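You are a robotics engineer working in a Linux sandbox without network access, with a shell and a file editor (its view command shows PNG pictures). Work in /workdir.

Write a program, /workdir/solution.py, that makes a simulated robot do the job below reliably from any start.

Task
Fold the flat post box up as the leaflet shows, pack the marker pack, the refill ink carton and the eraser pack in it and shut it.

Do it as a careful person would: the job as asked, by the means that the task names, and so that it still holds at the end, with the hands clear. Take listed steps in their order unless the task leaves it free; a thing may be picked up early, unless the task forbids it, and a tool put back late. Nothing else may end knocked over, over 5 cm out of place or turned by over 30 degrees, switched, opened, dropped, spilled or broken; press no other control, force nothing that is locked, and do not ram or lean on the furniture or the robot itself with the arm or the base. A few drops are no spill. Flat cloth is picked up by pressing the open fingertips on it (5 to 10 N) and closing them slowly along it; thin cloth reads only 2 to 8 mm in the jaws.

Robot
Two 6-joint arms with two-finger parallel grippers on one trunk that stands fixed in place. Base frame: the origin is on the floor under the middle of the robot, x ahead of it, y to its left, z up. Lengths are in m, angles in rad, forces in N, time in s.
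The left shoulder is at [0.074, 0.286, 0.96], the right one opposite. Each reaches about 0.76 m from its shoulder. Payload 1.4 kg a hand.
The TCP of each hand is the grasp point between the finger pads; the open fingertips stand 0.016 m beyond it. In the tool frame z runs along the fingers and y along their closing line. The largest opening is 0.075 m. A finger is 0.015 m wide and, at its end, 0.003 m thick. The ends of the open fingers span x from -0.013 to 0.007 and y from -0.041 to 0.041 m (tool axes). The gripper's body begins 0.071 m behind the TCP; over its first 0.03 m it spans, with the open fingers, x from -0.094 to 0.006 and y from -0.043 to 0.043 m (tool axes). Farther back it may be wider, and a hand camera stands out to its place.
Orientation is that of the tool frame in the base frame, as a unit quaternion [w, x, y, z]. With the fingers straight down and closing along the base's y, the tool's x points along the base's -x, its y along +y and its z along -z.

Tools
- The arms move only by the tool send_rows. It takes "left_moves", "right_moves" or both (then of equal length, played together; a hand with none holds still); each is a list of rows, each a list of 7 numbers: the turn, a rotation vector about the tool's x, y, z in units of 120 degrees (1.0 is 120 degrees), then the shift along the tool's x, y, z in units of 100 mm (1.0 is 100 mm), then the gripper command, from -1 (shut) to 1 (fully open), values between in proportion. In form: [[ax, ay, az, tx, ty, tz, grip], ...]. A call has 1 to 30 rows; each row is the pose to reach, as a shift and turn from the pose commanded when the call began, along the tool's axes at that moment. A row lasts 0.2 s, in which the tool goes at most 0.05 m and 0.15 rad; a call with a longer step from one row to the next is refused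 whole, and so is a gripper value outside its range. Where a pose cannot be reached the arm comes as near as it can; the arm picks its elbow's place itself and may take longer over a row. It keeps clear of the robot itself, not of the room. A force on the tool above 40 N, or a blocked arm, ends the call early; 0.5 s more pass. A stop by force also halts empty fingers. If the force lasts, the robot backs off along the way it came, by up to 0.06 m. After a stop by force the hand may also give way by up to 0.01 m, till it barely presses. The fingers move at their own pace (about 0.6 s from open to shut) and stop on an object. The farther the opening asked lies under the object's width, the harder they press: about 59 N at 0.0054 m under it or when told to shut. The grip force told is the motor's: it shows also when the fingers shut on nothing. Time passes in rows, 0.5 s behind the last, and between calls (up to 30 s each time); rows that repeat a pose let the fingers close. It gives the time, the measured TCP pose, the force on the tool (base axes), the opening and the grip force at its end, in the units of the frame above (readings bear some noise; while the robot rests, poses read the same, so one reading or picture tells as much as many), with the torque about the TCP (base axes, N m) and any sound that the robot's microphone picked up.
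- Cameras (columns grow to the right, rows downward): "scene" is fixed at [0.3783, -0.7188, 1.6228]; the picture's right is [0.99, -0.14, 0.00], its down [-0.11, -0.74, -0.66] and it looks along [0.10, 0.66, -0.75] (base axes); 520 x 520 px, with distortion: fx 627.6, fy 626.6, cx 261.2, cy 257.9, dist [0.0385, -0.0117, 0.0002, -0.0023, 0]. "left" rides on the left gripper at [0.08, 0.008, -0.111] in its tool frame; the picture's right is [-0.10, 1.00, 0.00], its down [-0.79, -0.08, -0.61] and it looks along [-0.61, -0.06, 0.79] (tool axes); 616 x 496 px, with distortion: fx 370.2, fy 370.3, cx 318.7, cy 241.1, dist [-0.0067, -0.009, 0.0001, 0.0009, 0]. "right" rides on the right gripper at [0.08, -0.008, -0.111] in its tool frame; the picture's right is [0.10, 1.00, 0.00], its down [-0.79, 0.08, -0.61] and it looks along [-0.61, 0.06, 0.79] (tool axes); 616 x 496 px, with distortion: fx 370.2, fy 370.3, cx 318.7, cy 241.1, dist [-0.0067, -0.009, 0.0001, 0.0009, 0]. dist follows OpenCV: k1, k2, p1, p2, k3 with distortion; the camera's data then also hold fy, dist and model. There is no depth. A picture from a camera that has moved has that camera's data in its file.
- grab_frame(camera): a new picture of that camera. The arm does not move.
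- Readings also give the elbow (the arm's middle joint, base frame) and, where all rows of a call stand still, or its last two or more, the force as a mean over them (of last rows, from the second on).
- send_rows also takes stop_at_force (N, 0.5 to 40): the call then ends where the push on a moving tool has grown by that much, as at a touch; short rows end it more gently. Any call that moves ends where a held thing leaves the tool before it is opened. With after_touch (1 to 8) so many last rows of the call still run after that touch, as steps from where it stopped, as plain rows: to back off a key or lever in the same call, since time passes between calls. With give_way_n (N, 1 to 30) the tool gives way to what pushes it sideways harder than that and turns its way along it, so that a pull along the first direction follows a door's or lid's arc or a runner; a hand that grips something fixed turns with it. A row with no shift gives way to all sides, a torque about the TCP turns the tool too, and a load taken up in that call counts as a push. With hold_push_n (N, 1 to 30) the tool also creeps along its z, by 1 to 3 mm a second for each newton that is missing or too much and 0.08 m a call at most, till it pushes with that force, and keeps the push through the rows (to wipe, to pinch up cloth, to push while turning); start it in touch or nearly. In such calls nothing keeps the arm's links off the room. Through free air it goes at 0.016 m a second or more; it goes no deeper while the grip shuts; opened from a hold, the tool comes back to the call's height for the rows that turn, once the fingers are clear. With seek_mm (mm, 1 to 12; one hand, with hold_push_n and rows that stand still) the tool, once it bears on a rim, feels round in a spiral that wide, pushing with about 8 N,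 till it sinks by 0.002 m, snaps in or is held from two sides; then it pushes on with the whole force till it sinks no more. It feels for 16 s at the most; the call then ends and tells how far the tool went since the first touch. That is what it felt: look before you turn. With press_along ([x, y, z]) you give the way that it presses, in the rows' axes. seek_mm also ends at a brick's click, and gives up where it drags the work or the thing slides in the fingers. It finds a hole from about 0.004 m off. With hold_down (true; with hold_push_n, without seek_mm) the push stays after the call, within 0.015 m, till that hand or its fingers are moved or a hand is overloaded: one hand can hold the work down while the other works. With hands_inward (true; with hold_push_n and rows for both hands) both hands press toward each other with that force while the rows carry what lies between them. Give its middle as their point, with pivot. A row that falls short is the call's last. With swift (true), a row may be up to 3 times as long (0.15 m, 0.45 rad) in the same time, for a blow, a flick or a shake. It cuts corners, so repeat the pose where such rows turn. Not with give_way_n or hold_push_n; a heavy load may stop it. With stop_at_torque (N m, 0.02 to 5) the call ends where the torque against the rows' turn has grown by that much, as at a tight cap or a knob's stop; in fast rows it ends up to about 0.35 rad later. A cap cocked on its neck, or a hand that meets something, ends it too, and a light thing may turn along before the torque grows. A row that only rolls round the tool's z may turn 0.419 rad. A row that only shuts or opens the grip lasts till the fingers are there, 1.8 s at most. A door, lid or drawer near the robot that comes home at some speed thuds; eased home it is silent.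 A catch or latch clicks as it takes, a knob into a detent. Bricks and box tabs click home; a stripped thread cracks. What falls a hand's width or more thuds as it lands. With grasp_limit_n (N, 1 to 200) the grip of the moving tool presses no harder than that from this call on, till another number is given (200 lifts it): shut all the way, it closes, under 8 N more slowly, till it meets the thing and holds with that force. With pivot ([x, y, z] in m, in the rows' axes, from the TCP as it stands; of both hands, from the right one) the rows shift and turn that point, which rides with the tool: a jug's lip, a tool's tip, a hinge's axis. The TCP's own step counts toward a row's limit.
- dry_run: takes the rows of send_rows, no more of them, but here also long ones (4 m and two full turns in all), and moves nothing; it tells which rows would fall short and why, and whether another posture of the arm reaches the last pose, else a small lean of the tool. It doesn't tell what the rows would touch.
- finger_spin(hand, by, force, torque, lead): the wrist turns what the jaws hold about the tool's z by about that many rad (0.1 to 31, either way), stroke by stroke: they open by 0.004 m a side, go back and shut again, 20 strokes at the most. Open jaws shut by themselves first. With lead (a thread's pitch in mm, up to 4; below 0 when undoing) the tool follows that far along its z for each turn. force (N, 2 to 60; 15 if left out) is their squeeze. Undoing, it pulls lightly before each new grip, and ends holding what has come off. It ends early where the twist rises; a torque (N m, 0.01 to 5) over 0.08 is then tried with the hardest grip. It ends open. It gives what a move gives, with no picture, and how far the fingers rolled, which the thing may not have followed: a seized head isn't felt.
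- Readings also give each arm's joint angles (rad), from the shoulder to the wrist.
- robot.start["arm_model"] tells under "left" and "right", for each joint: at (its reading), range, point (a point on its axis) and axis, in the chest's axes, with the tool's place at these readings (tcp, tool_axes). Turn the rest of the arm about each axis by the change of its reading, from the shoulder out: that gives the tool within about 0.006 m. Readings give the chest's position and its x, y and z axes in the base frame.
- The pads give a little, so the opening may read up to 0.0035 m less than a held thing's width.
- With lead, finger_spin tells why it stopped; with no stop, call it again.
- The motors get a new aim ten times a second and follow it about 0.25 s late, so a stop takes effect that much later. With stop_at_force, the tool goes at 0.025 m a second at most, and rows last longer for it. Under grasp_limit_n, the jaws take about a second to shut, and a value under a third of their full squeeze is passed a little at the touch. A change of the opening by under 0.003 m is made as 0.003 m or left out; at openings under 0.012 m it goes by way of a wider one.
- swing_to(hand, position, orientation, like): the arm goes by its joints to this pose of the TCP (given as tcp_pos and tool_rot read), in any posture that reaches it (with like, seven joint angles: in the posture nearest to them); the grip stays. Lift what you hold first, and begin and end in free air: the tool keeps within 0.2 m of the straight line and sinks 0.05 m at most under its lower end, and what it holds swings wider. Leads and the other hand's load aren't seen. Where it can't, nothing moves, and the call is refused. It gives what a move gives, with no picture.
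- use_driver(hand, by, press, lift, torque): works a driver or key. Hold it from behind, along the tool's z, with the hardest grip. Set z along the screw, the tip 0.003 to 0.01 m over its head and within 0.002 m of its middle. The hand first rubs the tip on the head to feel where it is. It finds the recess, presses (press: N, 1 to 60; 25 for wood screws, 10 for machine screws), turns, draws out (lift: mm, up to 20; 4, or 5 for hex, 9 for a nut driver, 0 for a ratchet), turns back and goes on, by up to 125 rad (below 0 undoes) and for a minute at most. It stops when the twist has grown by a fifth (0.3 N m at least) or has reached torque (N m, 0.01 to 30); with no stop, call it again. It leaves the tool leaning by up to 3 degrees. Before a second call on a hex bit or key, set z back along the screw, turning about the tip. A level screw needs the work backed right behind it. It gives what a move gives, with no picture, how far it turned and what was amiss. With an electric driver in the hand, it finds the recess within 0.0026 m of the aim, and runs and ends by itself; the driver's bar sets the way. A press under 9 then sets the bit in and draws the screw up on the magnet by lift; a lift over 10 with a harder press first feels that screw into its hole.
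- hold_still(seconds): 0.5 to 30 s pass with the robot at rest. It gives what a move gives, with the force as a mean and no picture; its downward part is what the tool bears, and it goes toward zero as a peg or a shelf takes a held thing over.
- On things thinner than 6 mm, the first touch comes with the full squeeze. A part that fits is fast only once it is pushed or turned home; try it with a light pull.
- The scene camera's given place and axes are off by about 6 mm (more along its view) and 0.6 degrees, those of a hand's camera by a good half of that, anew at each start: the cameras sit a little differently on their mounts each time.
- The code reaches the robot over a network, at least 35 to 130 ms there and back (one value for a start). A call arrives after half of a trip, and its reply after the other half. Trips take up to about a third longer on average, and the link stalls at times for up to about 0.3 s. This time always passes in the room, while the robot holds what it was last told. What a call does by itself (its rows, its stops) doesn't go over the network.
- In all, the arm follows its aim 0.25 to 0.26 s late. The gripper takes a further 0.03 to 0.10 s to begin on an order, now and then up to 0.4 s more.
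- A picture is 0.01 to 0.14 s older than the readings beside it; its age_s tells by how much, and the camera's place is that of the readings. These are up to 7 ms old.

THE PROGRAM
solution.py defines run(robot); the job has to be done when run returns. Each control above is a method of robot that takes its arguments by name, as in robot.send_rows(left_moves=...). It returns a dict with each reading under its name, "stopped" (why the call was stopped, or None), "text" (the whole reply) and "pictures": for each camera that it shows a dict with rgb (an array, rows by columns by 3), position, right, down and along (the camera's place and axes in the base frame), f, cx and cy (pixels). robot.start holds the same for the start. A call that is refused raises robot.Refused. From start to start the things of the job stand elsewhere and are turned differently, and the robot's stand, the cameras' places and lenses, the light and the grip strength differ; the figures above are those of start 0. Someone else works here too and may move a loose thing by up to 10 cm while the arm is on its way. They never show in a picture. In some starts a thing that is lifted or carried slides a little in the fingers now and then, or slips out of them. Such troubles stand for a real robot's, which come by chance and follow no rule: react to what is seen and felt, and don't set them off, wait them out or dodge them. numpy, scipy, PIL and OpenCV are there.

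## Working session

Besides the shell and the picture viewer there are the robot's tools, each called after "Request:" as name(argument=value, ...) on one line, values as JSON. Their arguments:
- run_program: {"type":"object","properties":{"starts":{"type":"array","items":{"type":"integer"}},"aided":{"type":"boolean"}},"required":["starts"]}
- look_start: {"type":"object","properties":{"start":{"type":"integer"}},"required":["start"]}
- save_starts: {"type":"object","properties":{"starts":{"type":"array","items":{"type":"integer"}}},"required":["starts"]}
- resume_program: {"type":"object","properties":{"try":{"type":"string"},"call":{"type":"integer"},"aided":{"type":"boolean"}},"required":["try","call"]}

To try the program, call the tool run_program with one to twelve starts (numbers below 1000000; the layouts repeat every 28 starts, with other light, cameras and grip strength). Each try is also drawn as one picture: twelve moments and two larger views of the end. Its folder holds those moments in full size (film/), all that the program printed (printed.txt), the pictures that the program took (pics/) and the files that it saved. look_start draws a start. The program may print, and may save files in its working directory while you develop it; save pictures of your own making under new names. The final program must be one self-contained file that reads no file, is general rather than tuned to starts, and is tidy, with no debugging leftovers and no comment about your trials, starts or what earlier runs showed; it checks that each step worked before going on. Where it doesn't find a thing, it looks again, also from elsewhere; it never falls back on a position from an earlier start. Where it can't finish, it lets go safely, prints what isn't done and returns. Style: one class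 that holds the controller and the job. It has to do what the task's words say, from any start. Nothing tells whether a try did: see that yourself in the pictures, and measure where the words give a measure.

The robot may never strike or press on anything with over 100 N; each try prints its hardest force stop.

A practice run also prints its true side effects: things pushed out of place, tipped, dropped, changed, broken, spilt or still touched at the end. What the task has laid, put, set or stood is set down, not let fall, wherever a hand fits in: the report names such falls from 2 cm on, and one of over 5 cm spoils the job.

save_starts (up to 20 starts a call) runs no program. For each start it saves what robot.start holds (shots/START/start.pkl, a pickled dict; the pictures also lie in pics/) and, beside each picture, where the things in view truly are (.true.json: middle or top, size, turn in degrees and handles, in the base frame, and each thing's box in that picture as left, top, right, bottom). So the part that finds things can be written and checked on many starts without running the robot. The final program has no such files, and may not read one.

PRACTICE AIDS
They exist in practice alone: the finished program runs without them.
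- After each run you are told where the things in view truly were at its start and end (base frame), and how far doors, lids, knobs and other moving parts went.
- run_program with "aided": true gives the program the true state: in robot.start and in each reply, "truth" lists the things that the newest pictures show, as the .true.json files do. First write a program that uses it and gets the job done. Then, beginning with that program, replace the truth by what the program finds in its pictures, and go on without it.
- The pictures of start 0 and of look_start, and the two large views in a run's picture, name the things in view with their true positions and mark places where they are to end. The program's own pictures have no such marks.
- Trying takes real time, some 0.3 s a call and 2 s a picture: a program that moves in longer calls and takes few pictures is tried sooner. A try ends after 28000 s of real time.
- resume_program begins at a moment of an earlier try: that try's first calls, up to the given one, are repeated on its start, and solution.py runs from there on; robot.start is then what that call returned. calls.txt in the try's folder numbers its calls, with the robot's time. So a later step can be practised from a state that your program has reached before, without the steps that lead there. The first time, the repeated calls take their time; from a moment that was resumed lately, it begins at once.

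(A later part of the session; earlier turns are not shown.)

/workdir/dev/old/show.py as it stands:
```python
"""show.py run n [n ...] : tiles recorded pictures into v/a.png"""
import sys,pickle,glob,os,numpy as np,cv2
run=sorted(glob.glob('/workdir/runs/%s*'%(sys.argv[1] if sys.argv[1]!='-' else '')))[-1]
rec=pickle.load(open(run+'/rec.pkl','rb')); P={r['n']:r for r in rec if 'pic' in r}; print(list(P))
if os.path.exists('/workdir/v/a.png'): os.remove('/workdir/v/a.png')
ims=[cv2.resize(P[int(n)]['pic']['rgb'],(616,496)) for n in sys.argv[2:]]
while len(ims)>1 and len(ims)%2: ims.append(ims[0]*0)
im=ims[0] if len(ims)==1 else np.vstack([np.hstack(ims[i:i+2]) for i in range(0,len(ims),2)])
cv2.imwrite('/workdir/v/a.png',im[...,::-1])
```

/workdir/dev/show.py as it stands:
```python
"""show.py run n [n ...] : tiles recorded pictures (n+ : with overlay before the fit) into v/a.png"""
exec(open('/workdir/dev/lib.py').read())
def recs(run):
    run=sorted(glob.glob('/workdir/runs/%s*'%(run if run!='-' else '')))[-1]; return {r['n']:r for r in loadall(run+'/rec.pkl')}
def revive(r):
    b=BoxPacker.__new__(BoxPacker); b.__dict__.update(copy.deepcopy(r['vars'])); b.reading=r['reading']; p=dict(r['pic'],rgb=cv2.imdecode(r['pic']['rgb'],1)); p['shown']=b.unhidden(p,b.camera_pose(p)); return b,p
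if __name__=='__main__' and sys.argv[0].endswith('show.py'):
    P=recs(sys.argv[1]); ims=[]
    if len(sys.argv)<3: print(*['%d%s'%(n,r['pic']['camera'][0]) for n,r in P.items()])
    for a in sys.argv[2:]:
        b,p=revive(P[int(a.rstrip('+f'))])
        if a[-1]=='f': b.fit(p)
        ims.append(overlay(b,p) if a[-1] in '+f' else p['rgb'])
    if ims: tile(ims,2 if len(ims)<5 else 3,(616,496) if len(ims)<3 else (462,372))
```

Request:
run_program(starts=[22,23,25,26,27,19], aided=true)

```text
start 22: the program ran to its end; ended at 425 s after 179 calls; force stops 0; side effects: none; picture: runs/104_start22/film.png
truly, at the start (base frame, m): flat post box middle [0.457, 0.03, 0.741], turned -24.0 degrees; marker pack middle [0.643, -0.337, 0.758], turned -85.0 degrees; flat post box inside top [0.457, 0.031, 0.743], turned -24.0 degrees; refill ink carton middle [0.557, -0.321, 0.76], turned -92.0 degrees; eraser pack middle [0.479, -0.355, 0.757], turned -80.0 degrees; flat post box left front ear middle [0.316, -0.004, 0.741], turned to -0.0 degrees (shut 90.0, open 0.0); flat post box left side middle [0.351, 0.076, 0.741], turned to 0.0 degrees (shut 90.0, open 0.0); flat post box wall top middle [0.411, -0.074, 0.741], turned to -0.0 degrees (shut 90.0, open 0.0); flat post box front wall middle [0.422, -0.049, 0.741], turned to -0.0 degrees (shut 90.0, open 0.0); flat post box inner wall middle [0.4, -0.098, 0.741], turned to -0.0 degrees (shut 90.0, open 0.0); flat post box left back ear middle [0.385, 0.154, 0.741], turned to 0.0 degrees (shut 90.0, open 0.0); flat post box back wall middle [0.491, 0.108, 0.741], turned to -0.0 degrees (shut 90.0, open 0.0); flat post box right front ear middle [0.527, -0.097, 0.741], turned to -0.0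 degrees (shut 90.0, open 0.0); flat post box left lid wing middle [0.429, 0.227, 0.741], turned to 0.0 degrees (shut 90.0, open 0.0); flat post box right side middle [0.562, -0.017, 0.741], turned to 0.0 degrees (shut 90.0, open 0.0); flat post box lid middle [0.524, 0.182, 0.741], turned to -0.0 degrees (shut 90.0, open 0.0)
truly, at the end (base frame, m): flat post box middle [0.456, 0.005, 0.742], turned -141.0 degrees; marker pack middle [0.641, -0.34, 0.758], turned -84.0 degrees; flat post box inside top [0.457, 0.003, 0.743], turned -141.0 degrees; refill ink carton middle [0.555, -0.325, 0.76], turned -91.0 degrees; eraser pack middle [0.477, -0.36, 0.757], turned -79.0 degrees; goods work board middle [0.556, -0.345, 0.744], turned -86.0 degrees
truly, parts that move: flat post box left front ear turns from 90 (shut) to 0 (open) degrees: -0 at the start, -34 to 162.4 on the way, 91.7 at the end; flat post box left side turns from 90 (shut) to 0 (open) degrees: 0 at the start, 0 to 148.2 on the way, 87.1 at the end; flat post box wall top turns from 90 (shut) to 0 (open) degrees: -0 at the start, -0 to -0 on the way, -0 at the end; flat post box front wall turns from 90 (shut) to 0 (open) degrees: -0 at the start, -0 to 0.7 on the way, 0.3 at the end; flat post box inner wall turns from 90 (shut) to 0 (open) degrees: -0 at the start, -0 to -0 on the way, -0 at the end; flat post box left back ear turns from 90 (shut) to 0 (open) degrees: 0 at the start, -33.9 to 0 on the way, -14.4 at the end; flat post box back wall turns from 90 (shut) to 0 (open) degrees: -0 at the start, -2.3 to 0.4 on the way, -0 at the end; flat post box right front ear turns from 90 (shut) to 0 (open) degrees: -0 at the start, -72.9 to 0.2 on the way, -36.5 at the end

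start 23: the program ran to its end; ended at 1393 s after 592 calls; force stops 0; side effects: none; picture: runs/104_start23/film.png
truly, at the start (base frame, m): flat post box middle [0.301, 0.217, 0.741], turned -15.0 degrees; marker pack middle [0.395, -0.169, 0.758], turned 96.0 degrees; flat post box inside top [0.302, 0.218, 0.743], turned -15.0 degrees; refill ink carton middle [0.481, -0.183, 0.76], turned 89.0 degrees; eraser pack middle [0.559, -0.148, 0.757], turned 101.0 degrees; flat post box front wall middle [0.278, 0.134, 0.741], turned to -0.0 degrees (shut 90.0, open 0.0); flat post box wall top middle [0.271, 0.108, 0.741], turned to -0.0 degrees (shut 90.0, open 0.0); flat post box inner wall middle [0.264, 0.082, 0.741], turned to -0.0 degrees (shut 90.0, open 0.0); flat post box right front ear middle [0.389, 0.102, 0.741], turned to -0.0 degrees (shut 90.0, open 0.0); flat post box right side middle [0.413, 0.186, 0.741], turned to 0.0 degrees (shut 90.0, open 0.0); flat post box left front ear middle [0.166, 0.163, 0.741], turned to -0.0 degrees (shut 90.0, open 0.0); flat post box left side middle [0.19, 0.248, 0.741], turned to 0.0 degrees (shut 90.0, open 0.0); flat post box back wall middle [0.324, 0.299, 0.741], turned to -0.0 degrees (shut 90.0, open 0.0); flat post box right back ear middle [0.435, 0.268, 0.741], turned to 0.0 degrees (shut 90.0, open 0.0); flat post box left back ear middle [0.213, 0.33, 0.741], turned to 0.0 degrees (shut 90.0, open 0.0); flat post box lid middle [0.345, 0.377, 0.741], turned to -0.0 degrees (shut 90.0, open 0.0)
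truly, at the end (base frame, m): flat post box middle [0.307, 0.097, 0.741], turned -11.0 degrees; flat post box inside top [0.307, 0.099, 0.743], turned -11.0 degrees; flat post box left back ear middle [0.254, 0.166, 0.766], turned to 89.4 degrees (shut 90.0, open 0.0); flat post box back wall middle [0.319, 0.158, 0.766], turned to 87.6 degrees (shut 90.0, open 0.0)
truly, parts that move: flat post box front wall turns from 90 (shut) to 0 (open) degrees: -0 at the start, -1.8 to 90.6 on the way, 89.5 at the end; flat post box wall top turns from 90 (shut) to 0 (open) degrees: -0 at the start, -0.1 to 98.7 on the way, 82.2 at the end; flat post box inner wall turns from 90 (shut) to 0 (open) degrees: -0 at the start, -4.1 to 109.4 on the way, 96.9 at the end; flat post box right front ear turns from 90 (shut) to 0 (open) degrees: -0 at the start, -28.1 to 138.5 on the way, 89.6 at the end; flat post box right side turns from 90 (shut) to 0 (open) degrees: 0 at the start, 0 to 146.9 on the way, 89.8 at the end; flat post box left front ear turns from 90 (shut) to 0 (open) degrees: -0 at the start, -28.9 to 153.7 on the way, 89.6 at the end; flat post box left side turns from 90 (shut) to 0 (open) degrees: 0 at the start, 0 to 147.1 on the way, 89.8 at the end; flat post box back wall turns from 90 (shut) to 0 (open) degrees: -0 at the start, -1.6 to 90.6 on the way, 87.6 at the end

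start 25: the program ran to its end; ended at 1209 s after 513 calls; force stops 0; side effects: none; picture: runs/104_start25/film.png
truly, at the start (base frame, m): flat post box middle [0.441, 0.153, 0.741], turned -29.0 degrees; marker pack middle [0.462, -0.258, 0.758], turned 179.0 degrees; flat post box inside top [0.442, 0.155, 0.743], turned -29.0 degrees; refill ink carton middle [0.487, -0.174, 0.76], turned 172.0 degrees; eraser pack middle [0.462, -0.092, 0.757], turned -176.0 degrees; flat post box left side middle [0.34, 0.209, 0.741], turned to 0.0 degrees (shut 90.0, open 0.0); flat post box left front ear middle [0.298, 0.132, 0.741], turned to -0.0 degrees (shut 90.0, open 0.0); flat post box front wall middle [0.4, 0.078, 0.741], turned to -0.0 degrees (shut 90.0, open 0.0); flat post box left back ear middle [0.381, 0.284, 0.741], turned to 0.0 degrees (shut 90.0, open 0.0); flat post box wall top middle [0.387, 0.054, 0.741], turned to -0.0 degrees (shut 90.0, open 0.0); flat post box back wall middle [0.482, 0.228, 0.741], turned to -0.0 degrees (shut 90.0, open 0.0); flat post box inner wall middle [0.374, 0.03, 0.741], turned to -0.0 degrees (shut 90.0, open 0.0); flat post box left lid wing middle [0.431, 0.352, 0.741], turned to 0.0 degrees (shut 90.0, open 0.0); flat post box right side middle [0.542, 0.097, 0.741], turned to 0.0 degrees (shut 90.0, open 0.0); flat post box lid middle [0.521, 0.299, 0.741], turned to -0.0 degrees (shut 90.0, open 0.0); flat post box right front ear middle [0.5, 0.021, 0.741], turned to -0.0 degrees (shut 90.0, open 0.0)
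truly, at the end (base frame, m): flat post box middle [0.5, 0.084, 0.741], turned 35.0 degrees
truly, parts that move: flat post box left side turns from 90 (shut) to 0 (open) degrees: 0 at the start, 0 to 159.6 on the way, 89.8 at the end; flat post box left front ear turns from 90 (shut) to 0 (open) degrees: -0 at the start, -74.2 to 162.3 on the way, 89.6 at the end; flat post box front wall turns from 90 (shut) to 0 (open) degrees: -0 at the start, -0.2 to 91.3 on the way, 89.4 at the end; flat post box left back ear turns from 90 (shut) to 0 (open) degrees: 0 at the start, -74.2 to 163.3 on the way, 89.4 at the end; flat post box wall top turns from 90 (shut) to 0 (open) degrees: -0 at the start, -0.1 to 97.5 on the way, 83.6 at the end; flat post box back wall turns from 90 (shut) to 0 (open) degrees: -0 at the start, -2.7 to 90.6 on the way, 87.6 at the end; flat post box inner wall turns from 90 (shut) to 0 (open) degrees: -0 at the start, -0 to 109.4 on the way, 95.5 at the end; flat post box left lid wing turns from 90 (shut) to 0 (open) degrees: 0 at the start, 0 to 172 on the way, 91.2 at the end

start 26: the program ran to its end; ended at 1502 s after 608 calls; force stops 0; side effects: none; picture: runs/104_start26/film.png
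truly, at the start (base frame, m): flat post box middle [0.272, 0.238, 0.741], turned -95.0 degrees; marker pack middle [0.349, -0.038, 0.758], turned 39.0 degrees; flat post box inside top [0.274, 0.238, 0.743], turned -95.0 degrees; refill ink carton middle [0.384, -0.118, 0.76], turned 32.0 degrees; eraser pack middle [0.456, -0.164, 0.757], turned 44.0 degrees; flat post box right side middle [0.262, 0.123, 0.741], turned to 0.0 degrees (shut 90.0, open 0.0); flat post box right back ear middle [0.347, 0.115, 0.741], turned to 0.0 degrees (shut 90.0, open 0.0); flat post box back wall middle [0.358, 0.23, 0.741], turned to -0.0 degrees (shut 90.0, open 0.0); flat post box right front ear middle [0.175, 0.131, 0.741], turned to -0.0 degrees (shut 90.0, open 0.0); flat post box right lid wing middle [0.431, 0.118, 0.741], turned to 0.0 degrees (shut 90.0, open 0.0); flat post box front wall middle [0.187, 0.246, 0.741], turned to -0.0 degrees (shut 90.0, open 0.0); flat post box lid middle [0.438, 0.223, 0.741], turned to -0.0 degrees (shut 90.0, open 0.0); flat post box wall top middle [0.16, 0.248, 0.741], turned to -0.0 degrees (shut 90.0, open 0.0); flat post box left side middle [0.283, 0.353, 0.741], turned to 0.0 degrees (shut 90.0, open 0.0); flat post box left back ear middle [0.368, 0.345, 0.741], turned to 0.0 degrees (shut 90.0, open 0.0); flat post box lid flap middle [0.514, 0.216, 0.741], turned to 0.0 degrees (shut 90.0, open 0.0)
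truly, at the end (base frame, m): flat post box middle [0.355, 0.132, 0.741], turned 6.0 degrees; flat post box left back ear middle [0.285, 0.183, 0.765], turned to 89.4 degrees (shut 90.0, open 0.0); flat post box back wall middle [0.348, 0.194, 0.766], turned to 87.6 degrees (shut 90.0, open 0.0)
truly, parts that move: flat post box right side turns from 90 (shut) to 0 (open) degrees: 0 at the start, 0 to 143.1 on the way, 89.9 at the end; flat post box right back ear turns from 90 (shut) to 0 (open) degrees: 0 at the start, -19.3 to 150.2 on the way, 89.4 at the end; flat post box back wall turns from 90 (shut) to 0 (open) degrees: -0 at the start, -2.7 to 90.6 on the way, 87.6 at the end; flat post box right front ear turns from 90 (shut) to 0 (open) degrees: -0 at the start, -19.3 to 162.3 on the way, 89.6 at the end; flat post box right lid wing turns from 90 (shut) to 0 (open) degrees: 0 at the start, 0 to 172 on the way, 92.5 at the end; flat post box front wall turns from 90 (shut) to 0 (open) degrees: -0 at the start, -0.7 to 90.9 on the way, 89.5 at the end; flat post box lid turns from 90 (shut) to 0 (open) degrees: -0 at the start, -0.1 to 95.8 on the way, 95.8 at the end; flat post box wall top turns from 90 (shut) to 0 (open) degrees: -0 at the start, -0.1 to 97.4 on the way, 80.6 at the end

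start 27: the program ran to its end; ended at 1202 s after 533 calls; force stops 0; side effects: none; picture: runs/104_start27/film.png
truly, at the start (base frame, m): flat post box middle [0.379, 0.197, 0.741], turned -73.0 degrees; marker pack middle [0.54, -0.141, 0.758], turned -73.0 degrees; flat post box inside top [0.381, 0.197, 0.743], turned -73.0 degrees; refill ink carton middle [0.453, -0.143, 0.76], turned -80.0 degrees; eraser pack middle [0.383, -0.192, 0.757], turned -68.0 degrees; flat post box front wall middle [0.297, 0.172, 0.741], turned to -0.0 degrees (shut 90.0, open 0.0); flat post box wall top middle [0.271, 0.164, 0.741], turned to -0.0 degrees (shut 90.0, open 0.0); flat post box left side middle [0.346, 0.308, 0.741], turned to 0.0 degrees (shut 90.0, open 0.0); flat post box inner wall middle [0.245, 0.157, 0.741], turned to -0.0 degrees (shut 90.0, open 0.0); flat post box left front ear middle [0.262, 0.282, 0.741], turned to -0.0 degrees (shut 90.0, open 0.0); flat post box back wall middle [0.461, 0.222, 0.741], turned to -0.0 degrees (shut 90.0, open 0.0); flat post box right side middle [0.412, 0.086, 0.741], turned to 0.0 degrees (shut 90.0, open 0.0); flat post box right front ear middle [0.329, 0.061, 0.741], turned to -0.0 degrees (shut 90.0, open 0.0); flat post box left back ear middle [0.428, 0.332, 0.741], turned to 0.0 degrees (shut 90.0, open 0.0); flat post box right back ear middle [0.494, 0.111, 0.741], turned to 0.0 degrees (shut 90.0, open 0.0); flat post box lid middle [0.538, 0.245, 0.741], turned to -0.0 degrees (shut 90.0, open 0.0)
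truly, at the end (base frame, m): flat post box middle [0.363, 0.007, 0.741], turned 16.0 degrees
truly, parts that move: flat post box front wall turns from 90 (shut) to 0 (open) degrees: -0 at the start, -0.6 to 90.7 on the way, 89.4 at the end; flat post box wall top turns from 90 (shut) to 0 (open) degrees: -0 at the start, -0.1 to 98 on the way, 85.8 at the end; flat post box left side turns from 90 (shut) to 0 (open) degrees: 0 at the start, 0 to 160 on the way, 89.8 at the end; flat post box inner wall turns from 90 (shut) to 0 (open) degrees: -0 at the start, -0.5 to 109.6 on the way, 93.3 at the end; flat post box left front ear turns from 90 (shut) to 0 (open) degrees: -0 at the start, -75.8 to 162.1 on the way, 89.6 at the end; flat post box back wall turns from 90 (shut) to 0 (open) degrees: -0 at the start, -1.8 to 90.6 on the way, 87.6 at the end; flat post box right side turns from 90 (shut) to 0 (open) degrees: 0 at the start, 0 to 145.4 on the way, 89.9 at the end; flat post box right front ear turns from 90 (shut) to 0 (open) degrees: -0 at the start, -25.4 to 160.6 on the way, 89.6 at the end

start 19: the program ran to its end; ended at 1589 s after 671 calls; force stops 0; side effects: none; picture: runs/104_start19/film.png
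truly, at the start (base frame, m): flat post box middle [0.343, 0.117, 0.741], turned -79.0 degrees; marker pack middle [0.497, -0.094, 0.758], turned -15.0 degrees; flat post box inside top [0.344, 0.118, 0.743], turned -79.0 degrees; refill ink carton middle [0.453, -0.169, 0.76], turned -22.0 degrees; eraser pack middle [0.457, -0.254, 0.757], turned -10.0 degrees; flat post box front wall middle [0.258, 0.101, 0.741], turned to -0.0 degrees (shut 90.0, open 0.0); flat post box wall top middle [0.231, 0.096, 0.741], turned to -0.0 degrees (shut 90.0, open 0.0); flat post box right side middle [0.364, 0.004, 0.741], turned to 0.0 degrees (shut 90.0, open 0.0); flat post box back wall middle [0.427, 0.133, 0.741], turned to -0.0 degrees (shut 90.0, open 0.0); flat post box right front ear middle [0.278, -0.013, 0.741], turned to -0.0 degrees (shut 90.0, open 0.0); flat post box inner wall middle [0.205, 0.091, 0.741], turned to -0.0 degrees (shut 90.0, open 0.0); flat post box left side middle [0.321, 0.231, 0.741], turned to 0.0 degrees (shut 90.0, open 0.0); goods work board middle [0.472, -0.175, 0.744], turned -17.0 degrees; flat post box right back ear middle [0.448, 0.02, 0.741], turned to 0.0 degrees (shut 90.0, open 0.0); flat post box left front ear middle [0.235, 0.214, 0.741], turned to -0.0 degrees (shut 90.0, open 0.0); flat post box left back ear middle [0.405, 0.247, 0.741], turned to 0.0 degrees (shut 90.0, open 0.0)
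truly, at the end (base frame, m): flat post box middle [0.414, 0.052, 0.741], turned 5.0 degrees; flat post box inside top [0.414, 0.054, 0.743], turned 5.0 degrees
truly, parts that move: flat post box front wall turns from 90 (shut) to 0 (open) degrees: -0 at the start, -2.7 to 90.7 on the way, 89.4 at the end; flat post box wall top turns from 90 (shut) to 0 (open) degrees: -0 at the start, -0.1 to 97.3 on the way, 84.9 at the end; flat post box right side turns from 90 (shut) to 0 (open) degrees: 0 at the start, 0 to 159.6 on the way, 90.6 at the end; flat post box back wall turns from 90 (shut) to 0 (open) degrees: -0 at the start, -4 to 90.6 on the way, 87.6 at the end; flat post box right front ear turns from 90 (shut) to 0 (open) degrees: -0 at the start, -74.4 to 162.1 on the way, 89.6 at the end; flat post box inner wall turns from 90 (shut) to 0 (open) degrees: -0 at the start, -0 to 110.9 on the way, 94.3 at the end; flat post box left side turns from 90 (shut) to 0 (open) degrees: 0 at the start, 0 to 159.4 on the way, 89.8 at the end; flat post box right back ear turns from 90 (shut) to 0 (open) degrees: 0 at the start, -74.4 to 161.4 on the way, 89.5 at the end
```

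```bash
cd /workdir; for d in runs/104*; do echo "$d $(tail -1 $d/log.txt | cut -c1-150)"; done
```

```text
runs/104_start19 The box is folded, packed and shut.
runs/104_start22 Stopped: lost sight of the box. Not done: folding the walls, folding the lid's flap and wings, checking the back ears, packing the goods, shutting the
runs/104_start23 The box is folded, packed and shut.
runs/104_start25 The box is folded, packed and shut.
runs/104_start26 The box is folded, packed and shut.
runs/104_start27 The box is folded, packed and shut.
```

```bash
cd /workdir; python dev/lg.py 104:22 90 | cut -c1-700; python dev/show.py 104_start22
```

```text
### 104_start22 |bend l [9 38 20] w34/4N lfe=-28 ls=147 lbe=-28 |dwell l [9 37 19] w34/4N lfe=-34 lbe=-34 <96 l 0.45 [8 -1 -180] ls=-0(87) lfe=0(-14) lbe=-0(-14) rs=84(0) rbe=-33?(0)> <97 s 0.57 [9 0 180] rfe=-14(-0)>
carry to [446 -16 -164] left 16 0 <102 l 0.55 [8 1 179] > <106 l 0.54 [3 5 179] >
left side r[0 -.2 -1] [20 -33.5] [-.5 .4 -.8] <108 l 0.43 [5 4 179] > <112 r 0.63 [3 5 180] > @113 |push r [-7 -106 5] w45/7N lfe=-14 ls=87 lbe=-14 |rock r [-9 -107 7] w45/5N rs=6 |prise r [-0 -69 51] w44/2N rs=91 |bend r [9 -40 21] w35/3N rfe=-33 rs=148 rbe=-33 |dwell r [9 -36 16] w35/3N rfe=-73 rs=159 rbe=-73 <143 r 0.52 [7 3 -180] rfe=-13(-37) rbe=-25(-37)> <144 s 0.58 [6 2 -180] >
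right back ear l[.2 .1 -1] [-145 60] [-.6 -.2 -.8] <149 r 0.54 [5 6 180] > <154 l 0.42 [5 2 180] > @155 <161 l 0.45 [9 2 179] lfe=-37(92)> <162 s 0.57 [9 3 180] >
carry to [457 -18 -236] right 16 0 <166 r 0.46 [7 7 -180] > <171 r 0.00 FAILED [1 -22 175] rfe=-13(-36)> 171 REFIND <173 s 0.00 FAILED [1 -23 175] > <175 r 0.00 FAILED [1 -22 175] > <178 l 0.00 FAILED [1 -22 175] >
Stopped: lost sight of the box Not done: folding the walls, folding the lid's flap and wings, checking the back ears, packing the goods, shutting the box.
3s 6s 7s 8l 9r 12s 15s 16s 17l 18r 19l 20r 23l 27l 31r 36l 40l 42l 44l 58l 60l 62l 63s 66l 92l 94l 96l 97s 102l 106l 108l 112r 116r 118r 120r 139r 141r 143r 144s 149r 154l 161l 162s 166r 171r 173s 175r 178l
```

```bash
cd /workdir && for s in 19 23 25 26 27; do python dev/lg.py 104:$s | cut -c1-420; done
```

```text
### 104_start19
right side r @19 |push 6N |rock 4N rs=6 |prise r [-12 -101 37] w44/3N rs=37 |bend 4N rs=147 rfe=-28 rbe=-28 |dwell r [12 -41 20] w34/3N rfe=-34 rbe=-33 <50 r 0.79 [-1 9 -1] rs=78(87) rfe=-33?(-14) rbe=-4(-14)>
right side r @53 |bend 2N rs=158 rfe=-66 rbe=-66 |dwell r [6 -34 17] w34/2N rs=160 rfe=-74 rbe=-74 <76 r 0.84 [-2 5 -0] rfe=-33?(-39)>
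left side l @87 |push 6N rs=94 rfe=-39 rbe=-39 |rock 4N ls=6 |prise l [20 87 50] w44/2N ls=72 |bend 3N ls=150 lfe=-40 lbe=-40 |dwell l [30 42 16] w33/4N ls=159 lfe=-74 lbe=-74 c
left back ear l @134
right back ear l @143
left front ear r @159 c
right front ear l @183 c
front l @207 |push 6N rs=90 rfe=85 ls=91 rbe=91 lfe=85 lbe=92 |rock 3N front=3 |prise l [-80 -17 86] w44/1N front=59 top=6 rfe=87 inner=5 lfe=89 <216 l 0.72 [-5 3 0] top=10?(1) inner=-5?(1)>
front l @219 |bend 59N front=84 rfe=89 inner=8 c c
inner r @261 |over r [-61 -15 62] w60/0N front=90 top=43 inner=16 |roll r [-52 -16 29] w32/1N front=88 top=97 rs=90 inner=34 |squeeze r [-58 -15 19] w8/59N front=90 top=69 inner=111 # 292 heard: click, click |seat l [-59 70 51] w5/0N r [-58 -16 18] w13/0N top=81 inner=98 c
back l @312 |push l w45/6N |rock l w44/4N |prise l w44/0N back=31 lid=27 flap=4
back l @325 c
left wing l @348 |bend l w73/0N back=0 inner=100 lw=86 lid=1 flap=56 |press l w20/1N lw=172 c c
right wing l @387 |bend l w73/1N rw=89 lw=94 lid=2 |press l w20/1N rw=172 lid=-0 <399 l 0.62 [-4 0 0] rw=108(94)> 399 REFIND
marker pack r @411 <419 r 0.00 FAILED [-4 1 0] > <422 r 0.00 FAILED [-4 0 0] > <425 r 0.00 FAILED [-4 0 0] > |lower r [24 2 7] w41/8N 430 REFIND 434 spot marker l [-3 -1 1] in [21 4 12] -1 0 c <440 l 0.67 [-4 -1 0] rfe=81(90)>
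refill ink carton r @448
refill ink carton r @461 |lower r [-19 43 8] w26/11N 474 REFIND 478 spot refill l [-4 -4 -0] in [-21 42 14] 0 0 478 spot marker l [-4 -2 -0] in [23 5 12] -1 0
eraser pack r @484 |lower r [-15 -38 14] w33/9N 497 REFIND 501 spot refill l [-4 -3 0] in [-17 42 14] 0 0 501 spot marker l [-4 -2 1] in [32 6 12] 3 0 501 spot eraser l [0 -4 -2] in [-16 -43 11] 1 0 c
lid l @515 |half l [49 7 72] w0/42N r [-54 7 51] w8/0N back=91 lid=28 <530 r 0.00 FAILED [-16 49 -2] back=88(73) lid=62(16) flap=58?(47)> 531 REFIND <534 s 0.00 FAILED [-16 49 -2] > <536 l 0.43 [-11 44 -0] back=62(50)>
lid l <539 r 0.00 FAILED [-10 43 -0] > 539 REFIND <541 s 0.00 FAILED [-11 44 0] > <543 l 0.00 FAILED [-10 43 -1] >
lid l <548 r 0.00 FAILED [-3 0 0] > <552 l 0.58 [-6 10 -0] lid=38(20) flap=55?(63)> @553 |half l [47 4 74] w0/46N r [-55 37 51] w7/0N back=8 lid=58 flap=106 <567 r 0.00 FAILED [-6 10 0] back=88(15) flap=55?(104)> 568 REFIND
back l <577 r 0.00 FAILED [-4 2 -0] > 577 REFIND
back l <586 r 0.00 FAILED [-5 1 -0] > @591 |grip l w0/42N back=11 lid=23 flap=44
lid l @605 |half l [35 5 78] w0/44N r [-56 -38 50] w7/0N back=80 lid=60 formula 61 |tuck r [-23 -0 68] w56/6N top=85 inner=94 lid=74 flap=87 |tuck r [-20 2 60] w55/1N lid=84 flap=96 |home r [-43 -3 49] w65/0N 666 REFIND
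The box is folded, packed and shut.

### 104_start23
right side l # 16 ["right arm would meet the robot's body; "] @19 # 21 ["right arm would meet the robot's body; "] |push 0N # 23 ["right arm would meet the robot's body; "] # 26 ["right arm would meet the robot's body; "]
right side l # 30 ["right arm would meet the robot's body"] @33 # 35 ["right arm would meet the robot's body; "] |push 0N # 37 ["right arm would meet the robot's body; "] # 40 ["right arm would meet the robot's body; "]
right side l @47 |push 3N |rock 3N |prise l [-6 -105 48] w44/3N rs=46 |bend 1N rfe=-23 rs=145 rbe=-23 |dwell l [0 -44 18] w33/1N rfe=-28 rs=147 rbe=-28 <76 l 0.84 [-2 -4 -0] rfe=-33?(-12)> c
left side r @92 |push 5N rfe=-12 rs=86 rbe=-12 |rock 4N ls=6 |prise r [-47 114 27] w44/4N ls=23 |bend 0N ls=56 |dwell r [-28 52 17] w34/0N <120 r 0.81 [-2 -5 -0] lfe=-33?(0)>
left side r @123 |bend 5N lfe=-26 ls=146 lbe=-26 |dwell r [-29 49 20] w35/5N lfe=-29 lbe=-29 <150 r 0.83 [-2 -4 -0] lfe=-18(-12)>
left back ear l @161
right back ear l @170 c
right front ear l @195 c
left front ear l @220 c
front l @245 |push 6N rfe=76 rs=90 lfe=83 ls=87 rbe=91 lbe=91 |rock 4N front=3 |prise l [-79 13 86] w44/0N front=0 top=23 inner=-1 <254 l 0.78 [0 -4 -0] top=13?(23) inner=11?(-1)>
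front l @257 |bend 58N front=77 inner=-4 rfe=89 lfe=88 ls=85 <273 l 0.75 [-1 -4 -0] top=17?(24) inner=7?(1) rfe=76(86)> c <279 l 0.72 [-1 -6 0] rfe=76(82)> c
inner r @298 |over r [-72 21 58] w60/0N front=91 top=52 inner=9 lfe=94 |roll r [-55 18 32] w30/1N top=99 inner=30 lfe=90 ls=91 |squeeze r [-62 16 21] w9/58N top=71 inner=109 ls=89 # 325 heard: click, click |seat l [-55 -56 53] w6/1N r [-63 15 22] w12/1N top=82 inner=97 # 328 right arm would meet the other arm c
back l @347 |push l w45/6N |rock l w44/3N |prise l w44/0N back=24 lid=36 flap=4
back l @360 c
left wing l @385 |bend l w73/1N inner=98 back=0 lid=2 lw=80 flap=57 |press l w18/1N lid=0 lw=172 c
right wing l @418 |bend l w74/0N lid=2 lw=94 rw=73 |press l w22/23N lid=0 rw=158 <432 l 0.64 [-6 -7 1] rw=0(85)>
right wing l @435 |grip l w0/45N back=5 lid=5 rw=85 442 REFIND
marker pack l @454 |lower l [23 -4 7] w41/9N 467 REFIND 471 spot marker l [5 -4 -1] in [26 -7 12] 0 0 c
refill ink carton r @486 |lower r [-25 33 9] w26/10N 499 REFIND 503 spot refill l [0 -8 -0] in [-22 41 14] 0 0 503 spot marker l [3 -9 -1] in [26 -6 12] -1 0
eraser pack r @509 |lower r [-24 -44 15] w33/14N 522 REFIND 526 spot refill l [-1 -8 0] in [-22 41 14] 0 0 526 spot eraser l [0 -10 1] in [-19 -37 11] -1 0 526 spot marker l [3 -9 0] in [27 -6 12] 0 0 c
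lid l @541 |half l [27 0 78] w0/45N r [-61 -39 52] w8/0N back=91 lid=46 formula 59 |tuck r [-30 25 61] w55/1N back=86 rbe=89 lbe=89 lid=80 flap=93 |home r [-67 25 48] w66/0N lid=95 flap=84 587 REFIND <591 l 0.73 [-2 -4 -0] lw=98(92)>
The box is folded, packed and shut.

### 104_start25 c c
right side l @33 |push 4N |rock 4N rs=6 |prise l [-1 -92 53] w44/1N rs=68 |bend 2N rs=142 rfe=-17 rbe=-17 |dwell l [-3 -47 19] w34/2N rfe=-20 rbe=-20 c
left side l @82 |push 6N rs=84 rfe=-6 rbe=-6 |rock 4N ls=6 |prise l [-5 84 51] w44/1N ls=75 |bend 2N ls=156 lfe=-61 lbe=-61 |dwell l [5 41 16] w36/2N ls=160 lfe=-74 lbe=-74 <111 l 0.69 [-1 2 -0] lfe=-33?(-39)>
right back ear l @121 c
left back ear l @145
right front ear l @160 c
left front ear r @184
front r @199 |push 5N ls=91 lfe=86 lbe=93 rfe=84 rbe=89 |rock 5N |prise r [-81 41 80] w44/0N lfe=88 front=56 top=6 inner=5
front r @211 |bend 54N lfe=91 front=90 top=2 inner=2 rfe=90 <227 r 0.69 [1 1 -0] top=9?(3)> c
inner r @244 |over r [-62 -8 61] w60/0N lfe=104 top=44 inner=15 rfe=96 |roll r [-52 -9 35] w30/4N lfe=90 front=88 top=98 inner=26 rs=90 rfe=90 |squeeze r [-61 -6 25] w9/38N front=90 top=71 inner=109 rs=88 # 273 heard: click, click |seat l [-60 66 53] w4/0N r [-61 -5 25] w14/0N top=85 inner=94 c
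back l @293 |push l w46/6N rs=90 |rock l w45/4N |prise l w44/0N back=24 lid=36 flap=4
back l @306
left wing l @321 |bend l w74/0N back=0 lw=76 lid=3 flap=57 |press l w17/1N lw=172 lid=0 c
right wing l @354 |bend l w74/1N lw=93 lid=3 rw=77 |press l w17/2N lid=0 rw=172 366 REFIND
marker pack r @379 |lower r [23 3 7] w41/13N 392 REFIND 396 spot marker l [0 -2 -0] in [24 -3 12] -1 0
refill ink carton r @402 |lower r [-19 44 7] w25/14N 415 REFIND 419 spot refill l [0 -2 2] in [-20 36 14] 0 0 419 spot marker l [0 -1 -0] in [24 -2 12] -1 0 c
eraser pack l @432 |lower l [-19 -35 16] w35/9N 445 REFIND 449 spot marker l [-2 -1 0] in [28 -2 12] 1 0 449 spot eraser l [2 -2 -2] in [-20 -38 11] 3 0 449 spot refill l [-2 -4 -0] in [-19 36 14] 1 0 c
lid l @463 |half l [35 44 77] w0/38N r [-57 34 53] w7/0N back=91 lid=49 rbe=91 formula 59 |tuck r [-18 40 64] w55/2N lbe=89 back=86 lw=91 lid=84 flap=96 |home r [-46 45 47] w66/0N lid=96 flap=84 508 REFIND
The box is folded, packed and shut.

### 104_start26 c <18 l 0.86 [15 -5 -0] > c <20 l 0.84 [15 -7 -0] > <24 l 0.85 [16 -5 -0] >
left side l <27 r 0.83 [15 -3 -0] > <31 l 0.85 [15 -6 -0] > @32 |push 7N |rock 4N ls=6 |prise l [44 80 48] w44/2N ls=74 |bend 2N ls=160 lbe=-74 lfe=-74 |dwell l [48 35 17] w33/2N <61 l 0.74 [16 -9 1] ls=83(94) lfe=-33?(-41) lbe=2(-41)> c <66 l 0.71 [15 -7 -0] >
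right side l # 77 ["right arm would meet the robot's body"] @81 # 83 ["right arm would meet the robot's body; "] |push 0N ls=89 lbe=-41 lfe=-41 # 85 ["right arm would meet the robot's body; "] # 89 ["right arm would meet the robot's body; "]
right side l <91 r 0.72 [16 -6 -0] > # 93 ["right arm would meet the robot's body"] @97 |push 3N |rock 4N rs=6 |prise l [-47 -99 53] w44/1N rs=75 |bend 4N rs=143 rbe=-18 rfe=-18 |dwell l [-55 -59 21] w33/4N rbe=-19 rfe=-19 <127 l 0.84 [14 -7 0] rbe=0?(-6)>
right back ear l @137
left back ear l @146 # 147 ["left arm would meet the robot's body; s"] # 148 ["left arm would meet the robot's body; s"] 150 REFIND
left back ear l @165 # 166 ["left arm would meet the robot's body; s"]
left back ear l @177 # 178 ["left arm would meet the robot's body; s"] c
left back ear l @197 c
left front ear l <221 l 0.79 [15 -7 -1] > @222
right front ear l @231 c <242 l 0.77 [15 -7 -1] >
front l @255 |push 5N rs=85 rbe=87 rfe=85 lbe=93 lfe=78 |rock 4N front=3 |prise l [-82 35 83] w44/1N front=56 top=7 ls=84 lfe=83 inner=6 <264 l 0.75 [14 -7 1] top=10?(0) inner=-5?(1)>
front l @267 |bend 53N front=66 top=13 ls=82 inner=21 <283 l 0.72 [12 -5 0] ls=88(82)> c <290 l 0.70 [15 -8 -1] > <295 l 0.68 [11 -7 0] lfe=77(87)> c
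inner r <309 r 0.62 [15 -2 -0] > @310 |over r [-53 -26 57] w60/0N rfe=95 front=91 top=48 ls=90 lfe=90 inner=22 # 324 (right hand): the held thing left the tool |roll r [-43 -31 19] w31/1N rs=90 rfe=90 front=88 top=97 inner=50 |squeeze r [-52 -28 15] w8/53N front=90 top=70 inner=110 <333 l 0.68 [15 -6 -1] > # 338 heard: click, click |seat l [-45 56 53] w4/0N r [-51 -29 15] w13/0N top=83 inner=96 <342 r 0.77 [20 -9 -0]
back l @358 |push l w45/6N |rock l w44/4N |prise l w44/0N back=26 lid=35 flap=4 c <373 l 0.70 [15 -8 -1] >
back l @386 c
left wing l @411 |bend l w74/1N back=0 lid=2 flap=57 lw=78 |press l w17/1N lid=0 lw=172 c c
right wing l @449 |bend l w74/0N back=2 rw=85 lid=3 lw=96 |press l w18/0N back=0 rw=172 lid=0 461 REFIND <465 s 0.71 [15 -10 -1] >
marker pack l @474 |lower l [6 0 5] w41/12N 487 REFIND 491 spot marker l [15 -10 -0] in [23 5 12] 0 0
refill ink carton l @498 # 504 (left hand): the held thing left the tool |lower l [-39 37 21] w26/14N 512 REFIND 516 spot marker l [15 -10 -1] in [23 5 12] 0 0 516 spot refill l [16 -11 1] in [-22 39 14] 0 0 c
eraser pack r @531 |lower r [-25 -51 14] w33/14N 544 REFIND 548 spot eraser l [19 -13 -5] in [-16 -43 11] -2 0 548 spot marker l [17 -9 -1] in [33 7 12] 4 0 548 spot refill l [16 -10 -2] in [-19 39 14] 0 0
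lid l @556 |half l [23 -9 73] w0/40N r [-64 -11 51] w6/0N rbe=90 back=90 lid=52 formula 60 |tuck r [-28 -9 56] w56/1N back=87 lid=88 lbe=89 flap=99 lw=94 |home r [-53 -10 50] w65/0N lid=96 flap=84 603 REFIND
The box is folded, packed and shut.

### 104_start27
left side l @19 |push 6N |rock 4N ls=6 |prise l [25 76 50] w44/2N ls=77 |bend 4N ls=160 lfe=-73 lbe=-73 |dwell l [35 34 16] w33/3N lfe=-76 lbe=-76 <47 l 0.73 [7 -9 1] lfe=-33?(-41) lbe=1(-41)>
right side r @58 |push 5N ls=93 lfe=-41 lbe=-41 |rock 4N rs=6 |prise r [-37 -111 34] w45/3N rs=30 |bend 4N rs=140 rfe=-12 rbe=-12 |dwell r [-9 -55 20] w34/4N rfe=-14 rbe=-14
right side r @92 |bend 6N rs=144 rfe=-22 rbe=-22 |dwell r [-17 -53 20] w35/5N rfe=-25 rbe=-25 <116 r 0.78 [8 -5 -0] rbe=-3(-10)>
right front ear r @126 c
left back ear l @149
right back ear l @158 c
left front ear r @181 c
front r @202 |push 6N ls=90 lfe=85 rs=86 rfe=84 lbe=92 rbe=90 |rock 5N front=3 |prise r [-91 -9 87] w44/1N front=53 top=8 ls=92 inner=7 lfe=89
front r @214 |bend 60N front=91 top=3 inner=0 lfe=91 rfe=91 c
inner r @247 |over r [-66 -16 57] w60/0N top=40 inner=19 |roll r [-48 -15 34] w31/1N top=98 inner=22 lfe=90 rs=90 |squeeze r [-53 -12 26] w16/56N top=84 inner=79 rfe=90 |squeeze r [-57 -12 14] w8/60N top=71 inner=110 # 278 heard: click, click |seat l [-58 57 53] w4/0N r [-58 -12 14] w13/0N top=87 inner=92 c
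back l @298 |push l w45/6N |rock l w45/3N |prise l w44/1N back=42 lid=14 flap=3
back l @311 c
left wing l @335 |bend l w73/1N back=0 lid=-1 lw=83 flap=56 |press l w20/1N lw=172 c c
right wing l @374 |bend l w73/1N lw=95 rw=67 |press l w19/13N rw=172 386 REFIND
marker pack r @399 |lower r [15 3 12] w41/14N 414 REFIND 418 spot marker l [3 -7 0] in [21 -4 12] -2 0
refill ink carton r @424 |lower r [-24 48 5] w25/16N 437 REFIND 441 spot refill l FAILED in [-19 40 14] 0 0 441 spot marker l [2 -6 0] in [23 -5 12] -4 0 c
eraser pack r @455 |lower r [-27 -34 6] w33/15N 468 REFIND <470 s 0.00 FAILED [-1 -2 1] > 472 spot eraser l [2 -10 3] in [-22 -34 11] 0 0 472 spot refill l [0 -9 -4] in [-17 39 14] 0 0 472 spot marker l [1 -8 -0] in [30 -4 12] 0 0
lid l @480 |half l [36 -0 76] w0/41N r [-59 -44 50] w7/0N back=91 rbe=91 lid=43 formula 60 |tuck r [-25 -14 55] w55/2N back=87 lid=85 rw=92 flap=100 |home r [-66 -11 45] w66/0N lid=96 flap=84 528 REFIND <530 s 0.00 FAILED [-2 -2 0] >
The box is folded, packed and shut.
```

```bash
cd /workdir && head -24 runs/104_start22/log.txt | cut -c1-200; echo; sed -n '/== shut/,$p' runs/104_start19/log.txt | cut -c1-200 | head -70; grep -B4 -m1 '== shut' runs/104_start19/log.txt | cut -c1-200
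```

```text
7 look s 0.00 FAILED [131. 214. -34.] 
8 look l 0.00 FAILED [131. 214. -34.] 
9 look r 0.00 FAILED [131. 214. -34.] 
16 look s 0.63  [ 22.  18. 178.] 
17 look l 0.51  [  10.    4. -180.] 
18 look r 0.59  [   1.    2. -180.] 
carry to [ 483.   32. -114.] left 3 0 
23 look l 0.52  [  6.  -1. 180.] 
27 look l 0.51  [  9.   2. 180.] 
way right side left [-0.   0.2 -1. ] [20.  58.5] [-0.6 -0.2 -0.8]
31 look r 0.57  [  8.   2. 180.] 
36 look l 0.51  [  7.  -1. 180.] 
37 == right side
40 push l [ 11.4 109.2   3.9] F [ 2 -8  3] w45/4N [458.  30.  66.] 
42 rock l [ 15.1 107.4   6.2] F [ 3 -2 -1] w45/4N [459.  31.  66.] ls=6
44 prise l [ 7.4 57.6 69.6] F [ 0  0 -4] w44/0N [462.  33.  64.] ls=42
58 bend l [-11.1  37.5  19.8] F [  0 -11   3] w35/0N [462.  34.  64.] 
60 dwell l [-11.1  37.5  19.8] F [ 0 -6  2] w35/0N [462.  34.  64.] 
62 look l 0.45  [   6.    1. -180.] ls=-0(41) rs=44(0) rfe=-33?(0) rbe=-0(0)
63 look s 0.66  [  7.   1. 180.] ls=-0(41) rs=41(0) rfe=-0(0) rbe=0(0)
way right side left [-0.4  0.2 -0.9]
66 look l 0.52  [  8.  -1. 180.] ls=-0(41) rs=41(0)
67 == right side
92 bend l [ 9.3 38.5 20.8] F [ 0 -7 14] w34/4N [462.  34.  64.] lfe=-28 ls=147 lbe=-28

515 == shut
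525 half l [49.7  7.3 72.2] F [ 6 -2  1] w0/42N r [-54.6   7.2  51.1] F [-3  1 18] w8/0N [412.  85. 100.] back=91 lid=28
527 slid l [46.7  7.4 70.8] F [8 2 1] w0/42N r [-54.9   7.3  50.7] F [-1 -3 17] w8/0N [412.  85. 100.] lid=36
530 look r 0.00 FAILED [-16.  49.  -2.] back=88(73) lid=62(16) flap=58?(47) rw=107(94)
531 REFIND
534 look s 0.00 FAILED [-16.  49.  -2.] back=50 lid=38?(16) flap=55?(47) lw=92(94) rw=92(94)
536 look l 0.43  [-11.  44.  -0.] back=62(50) lid=37(16) flap=55?(54) lw=92(94) rw=92(94)
way lid left [-0.6 -0.  -0.8] [-55.5   0. ] [ 0.7 -0.  -0.7]
539 look r 0.00 FAILED [-10.  43.  -0.] back=62(48) lid=37(16) flap=55? rfe=82(90)
539 REFIND
541 look s 0.00 FAILED [-11.  44.   0.] lid=37(16) flap=55?(54)
543 look l 0.00 FAILED [-10.  43.  -1.] back=62(48) lid=37(16) flap=55?(57)
546 look r 0.50  [-3.  0.  0.] back=62(48) lid=38(16) flap=55?(57)
way lid left [-0.6 -0.  -0.8] [-55.5  40. ] [ 0.6 -0.3 -0.7]
548 look r 0.00 FAILED [-3.  0.  0.] back=62(48) lid=38(16) flap=55?
552 look l 0.58  [-6. 10. -0.] back=61(50) lid=38(20) flap=55?(63)
553 == shut
562 half l [47.7  4.  74. ] F [2 1 2] w0/46N r [-55.9  37.8  51.9] F [-3  0 14] w7/0N [415.  44. 102.] back=8 lid=58 flap=106
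564 slid l [28.9  3.7 80.9] F [2 4 3] w0/45N r [-56.7  38.   50.9] F [-1  0 15] w6/0N [415.  44. 102.] back=15 lid=60 flap=104
567 look r 0.00 FAILED [-6. 10.  0.] back=88(15) lid=60(61) flap=55?(104)
568 REFIND
571 look s 0.59  [-4.  2. -0.] back=15 lid=48(23) flap=55?(44) lw=92(94) rw=89(94)
573 look l 0.52  [-4.  2. -0.] back=14(11) lid=49(23) flap=55?(44) lw=92(94) rw=89
way back left [ 0.4 -0.4 -0.8] [15 92] [ 0.6  0.  -0.8]
577 look r 0.00 FAILED [-4.  2. -0.] lid=49(23) flap=55? rfe=82(90)
577 REFIND
580 look s 0.60  [-5.  2. -0.] lid=48(23) flap=55?(44) rw=89(94)
582 look l 0.53  [-5.  1. -0.] top=84(79) lid=49(23) flap=55?(44)
way back left [ 0.4 -0.4 -0.8] [15 92] [ 0.6  0.  -0.8]
586 look r 0.00 FAILED [-5.  1. -0.] top=84(79) lid=49(23) flap=55? rfe=83(90)
590 look l 0.45  [-1. -2.  1.] top=84(79) lid=49(23) flap=55? rfe=83(90)
591 == back
594 grip l [146.4 -41.3 140.2] F [-5 -2  1] w0/42N [412.  74. 101.] back=11 lid=23 flap=44
596 look l 0.74  [-2.  4. -1.] top=84(79) flap=45(44) rw=89(94)
way lid left [-0.6 -0.  -0.8] [-55.5 -40. ] [ 0.6 -0.3 -0.7]
600 look r 0.65  [-4. -0. -1.] top=84(79) rfe=83(90) rw=89(94)
604 look l 0.58  [-5. -1.  1.] top=84(79) rfe=83(90) rw=89(94)
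605 == shut
614 half l [35.3  5.1 78.6] F [2 4 5] w0/44N r [-56.  -38.6  50.6] F [-3  1 17] w7/0N [413.  75. 101.] back=80 lid=60
616 slid l [18.4  8.8 79.9] F [4 5 2] w0/44N r [-55.8 -39.3  51.2] F [-3  4 15] w7/0N [413.  75. 101.] back=88
619 look r 0.71  [-4. -1.  0.] top=84(79) lid=60(60) flap=46(44) rfe=83(90)
formula 61
622 touch r [-21.    1.8 121.5] F [-2  2  2] w55/0N [413.  75. 101.] 
624 catch r [-23.3   1.7 106.2] F [1 0 3] w55/0N [413.  75. 101.] back=86 lid=68 flap=55
627 fence l [103.3   5.   10.1] F [ 3  0 19] w75/0N r [-23.6   2.2 105.5] F [0 0 2] w55/0N [413.  75. 101.] 
641 tuck r [-23.4  -0.6  68.5] F [-8  5 21] w56/6N [412.  75. 101.] top=85 inner=94 lid=74 flap=87
654 tuck r [-20.4   2.6  60.4] F [-1 -1 -2] w55/1N [406.  75.  96.] lid=84 flap=96
656 hop r [-37.7 -10.2  76.1] F [ 4 -4 -1] w65/0N [414.  52.  95.] lid=94 flap=85
660 home r [-43.2  -3.7  49.3] F [ 1  1 10] w65/0N [414.  52.  95.] 
666 spot marker l FAILED
666 spot refill l FAILED
666 spot eraser l FAILED
666 REFIND
668 look s 0.79  [-3.  3.  1.] back=88 lid=94 flap=80? lw=92 rw=92
670 look l 0.75  [-4.  2.  0.] back=87(88) lid=95(96) flap=84(84) lw=95(91) rw=92
The box is folded, packed and shut.
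507 look l 0.67  [-7. -1.  1.] 
way lid left [-0.6 -0.  -0.8] [-55.5   0. ] [ 0.7 -0.  -0.7]
510 look r 0.42  [-6. -0.  0.] 
514 look l 0.46  [-12.   6.  -1.] rfe=82(90)
515 == shut
```

```bash
cd /workdir && python dev/show.py 104_start22 3 6 7f 8f 9f 12 15 16f 18f
```

```text
(no output)
```

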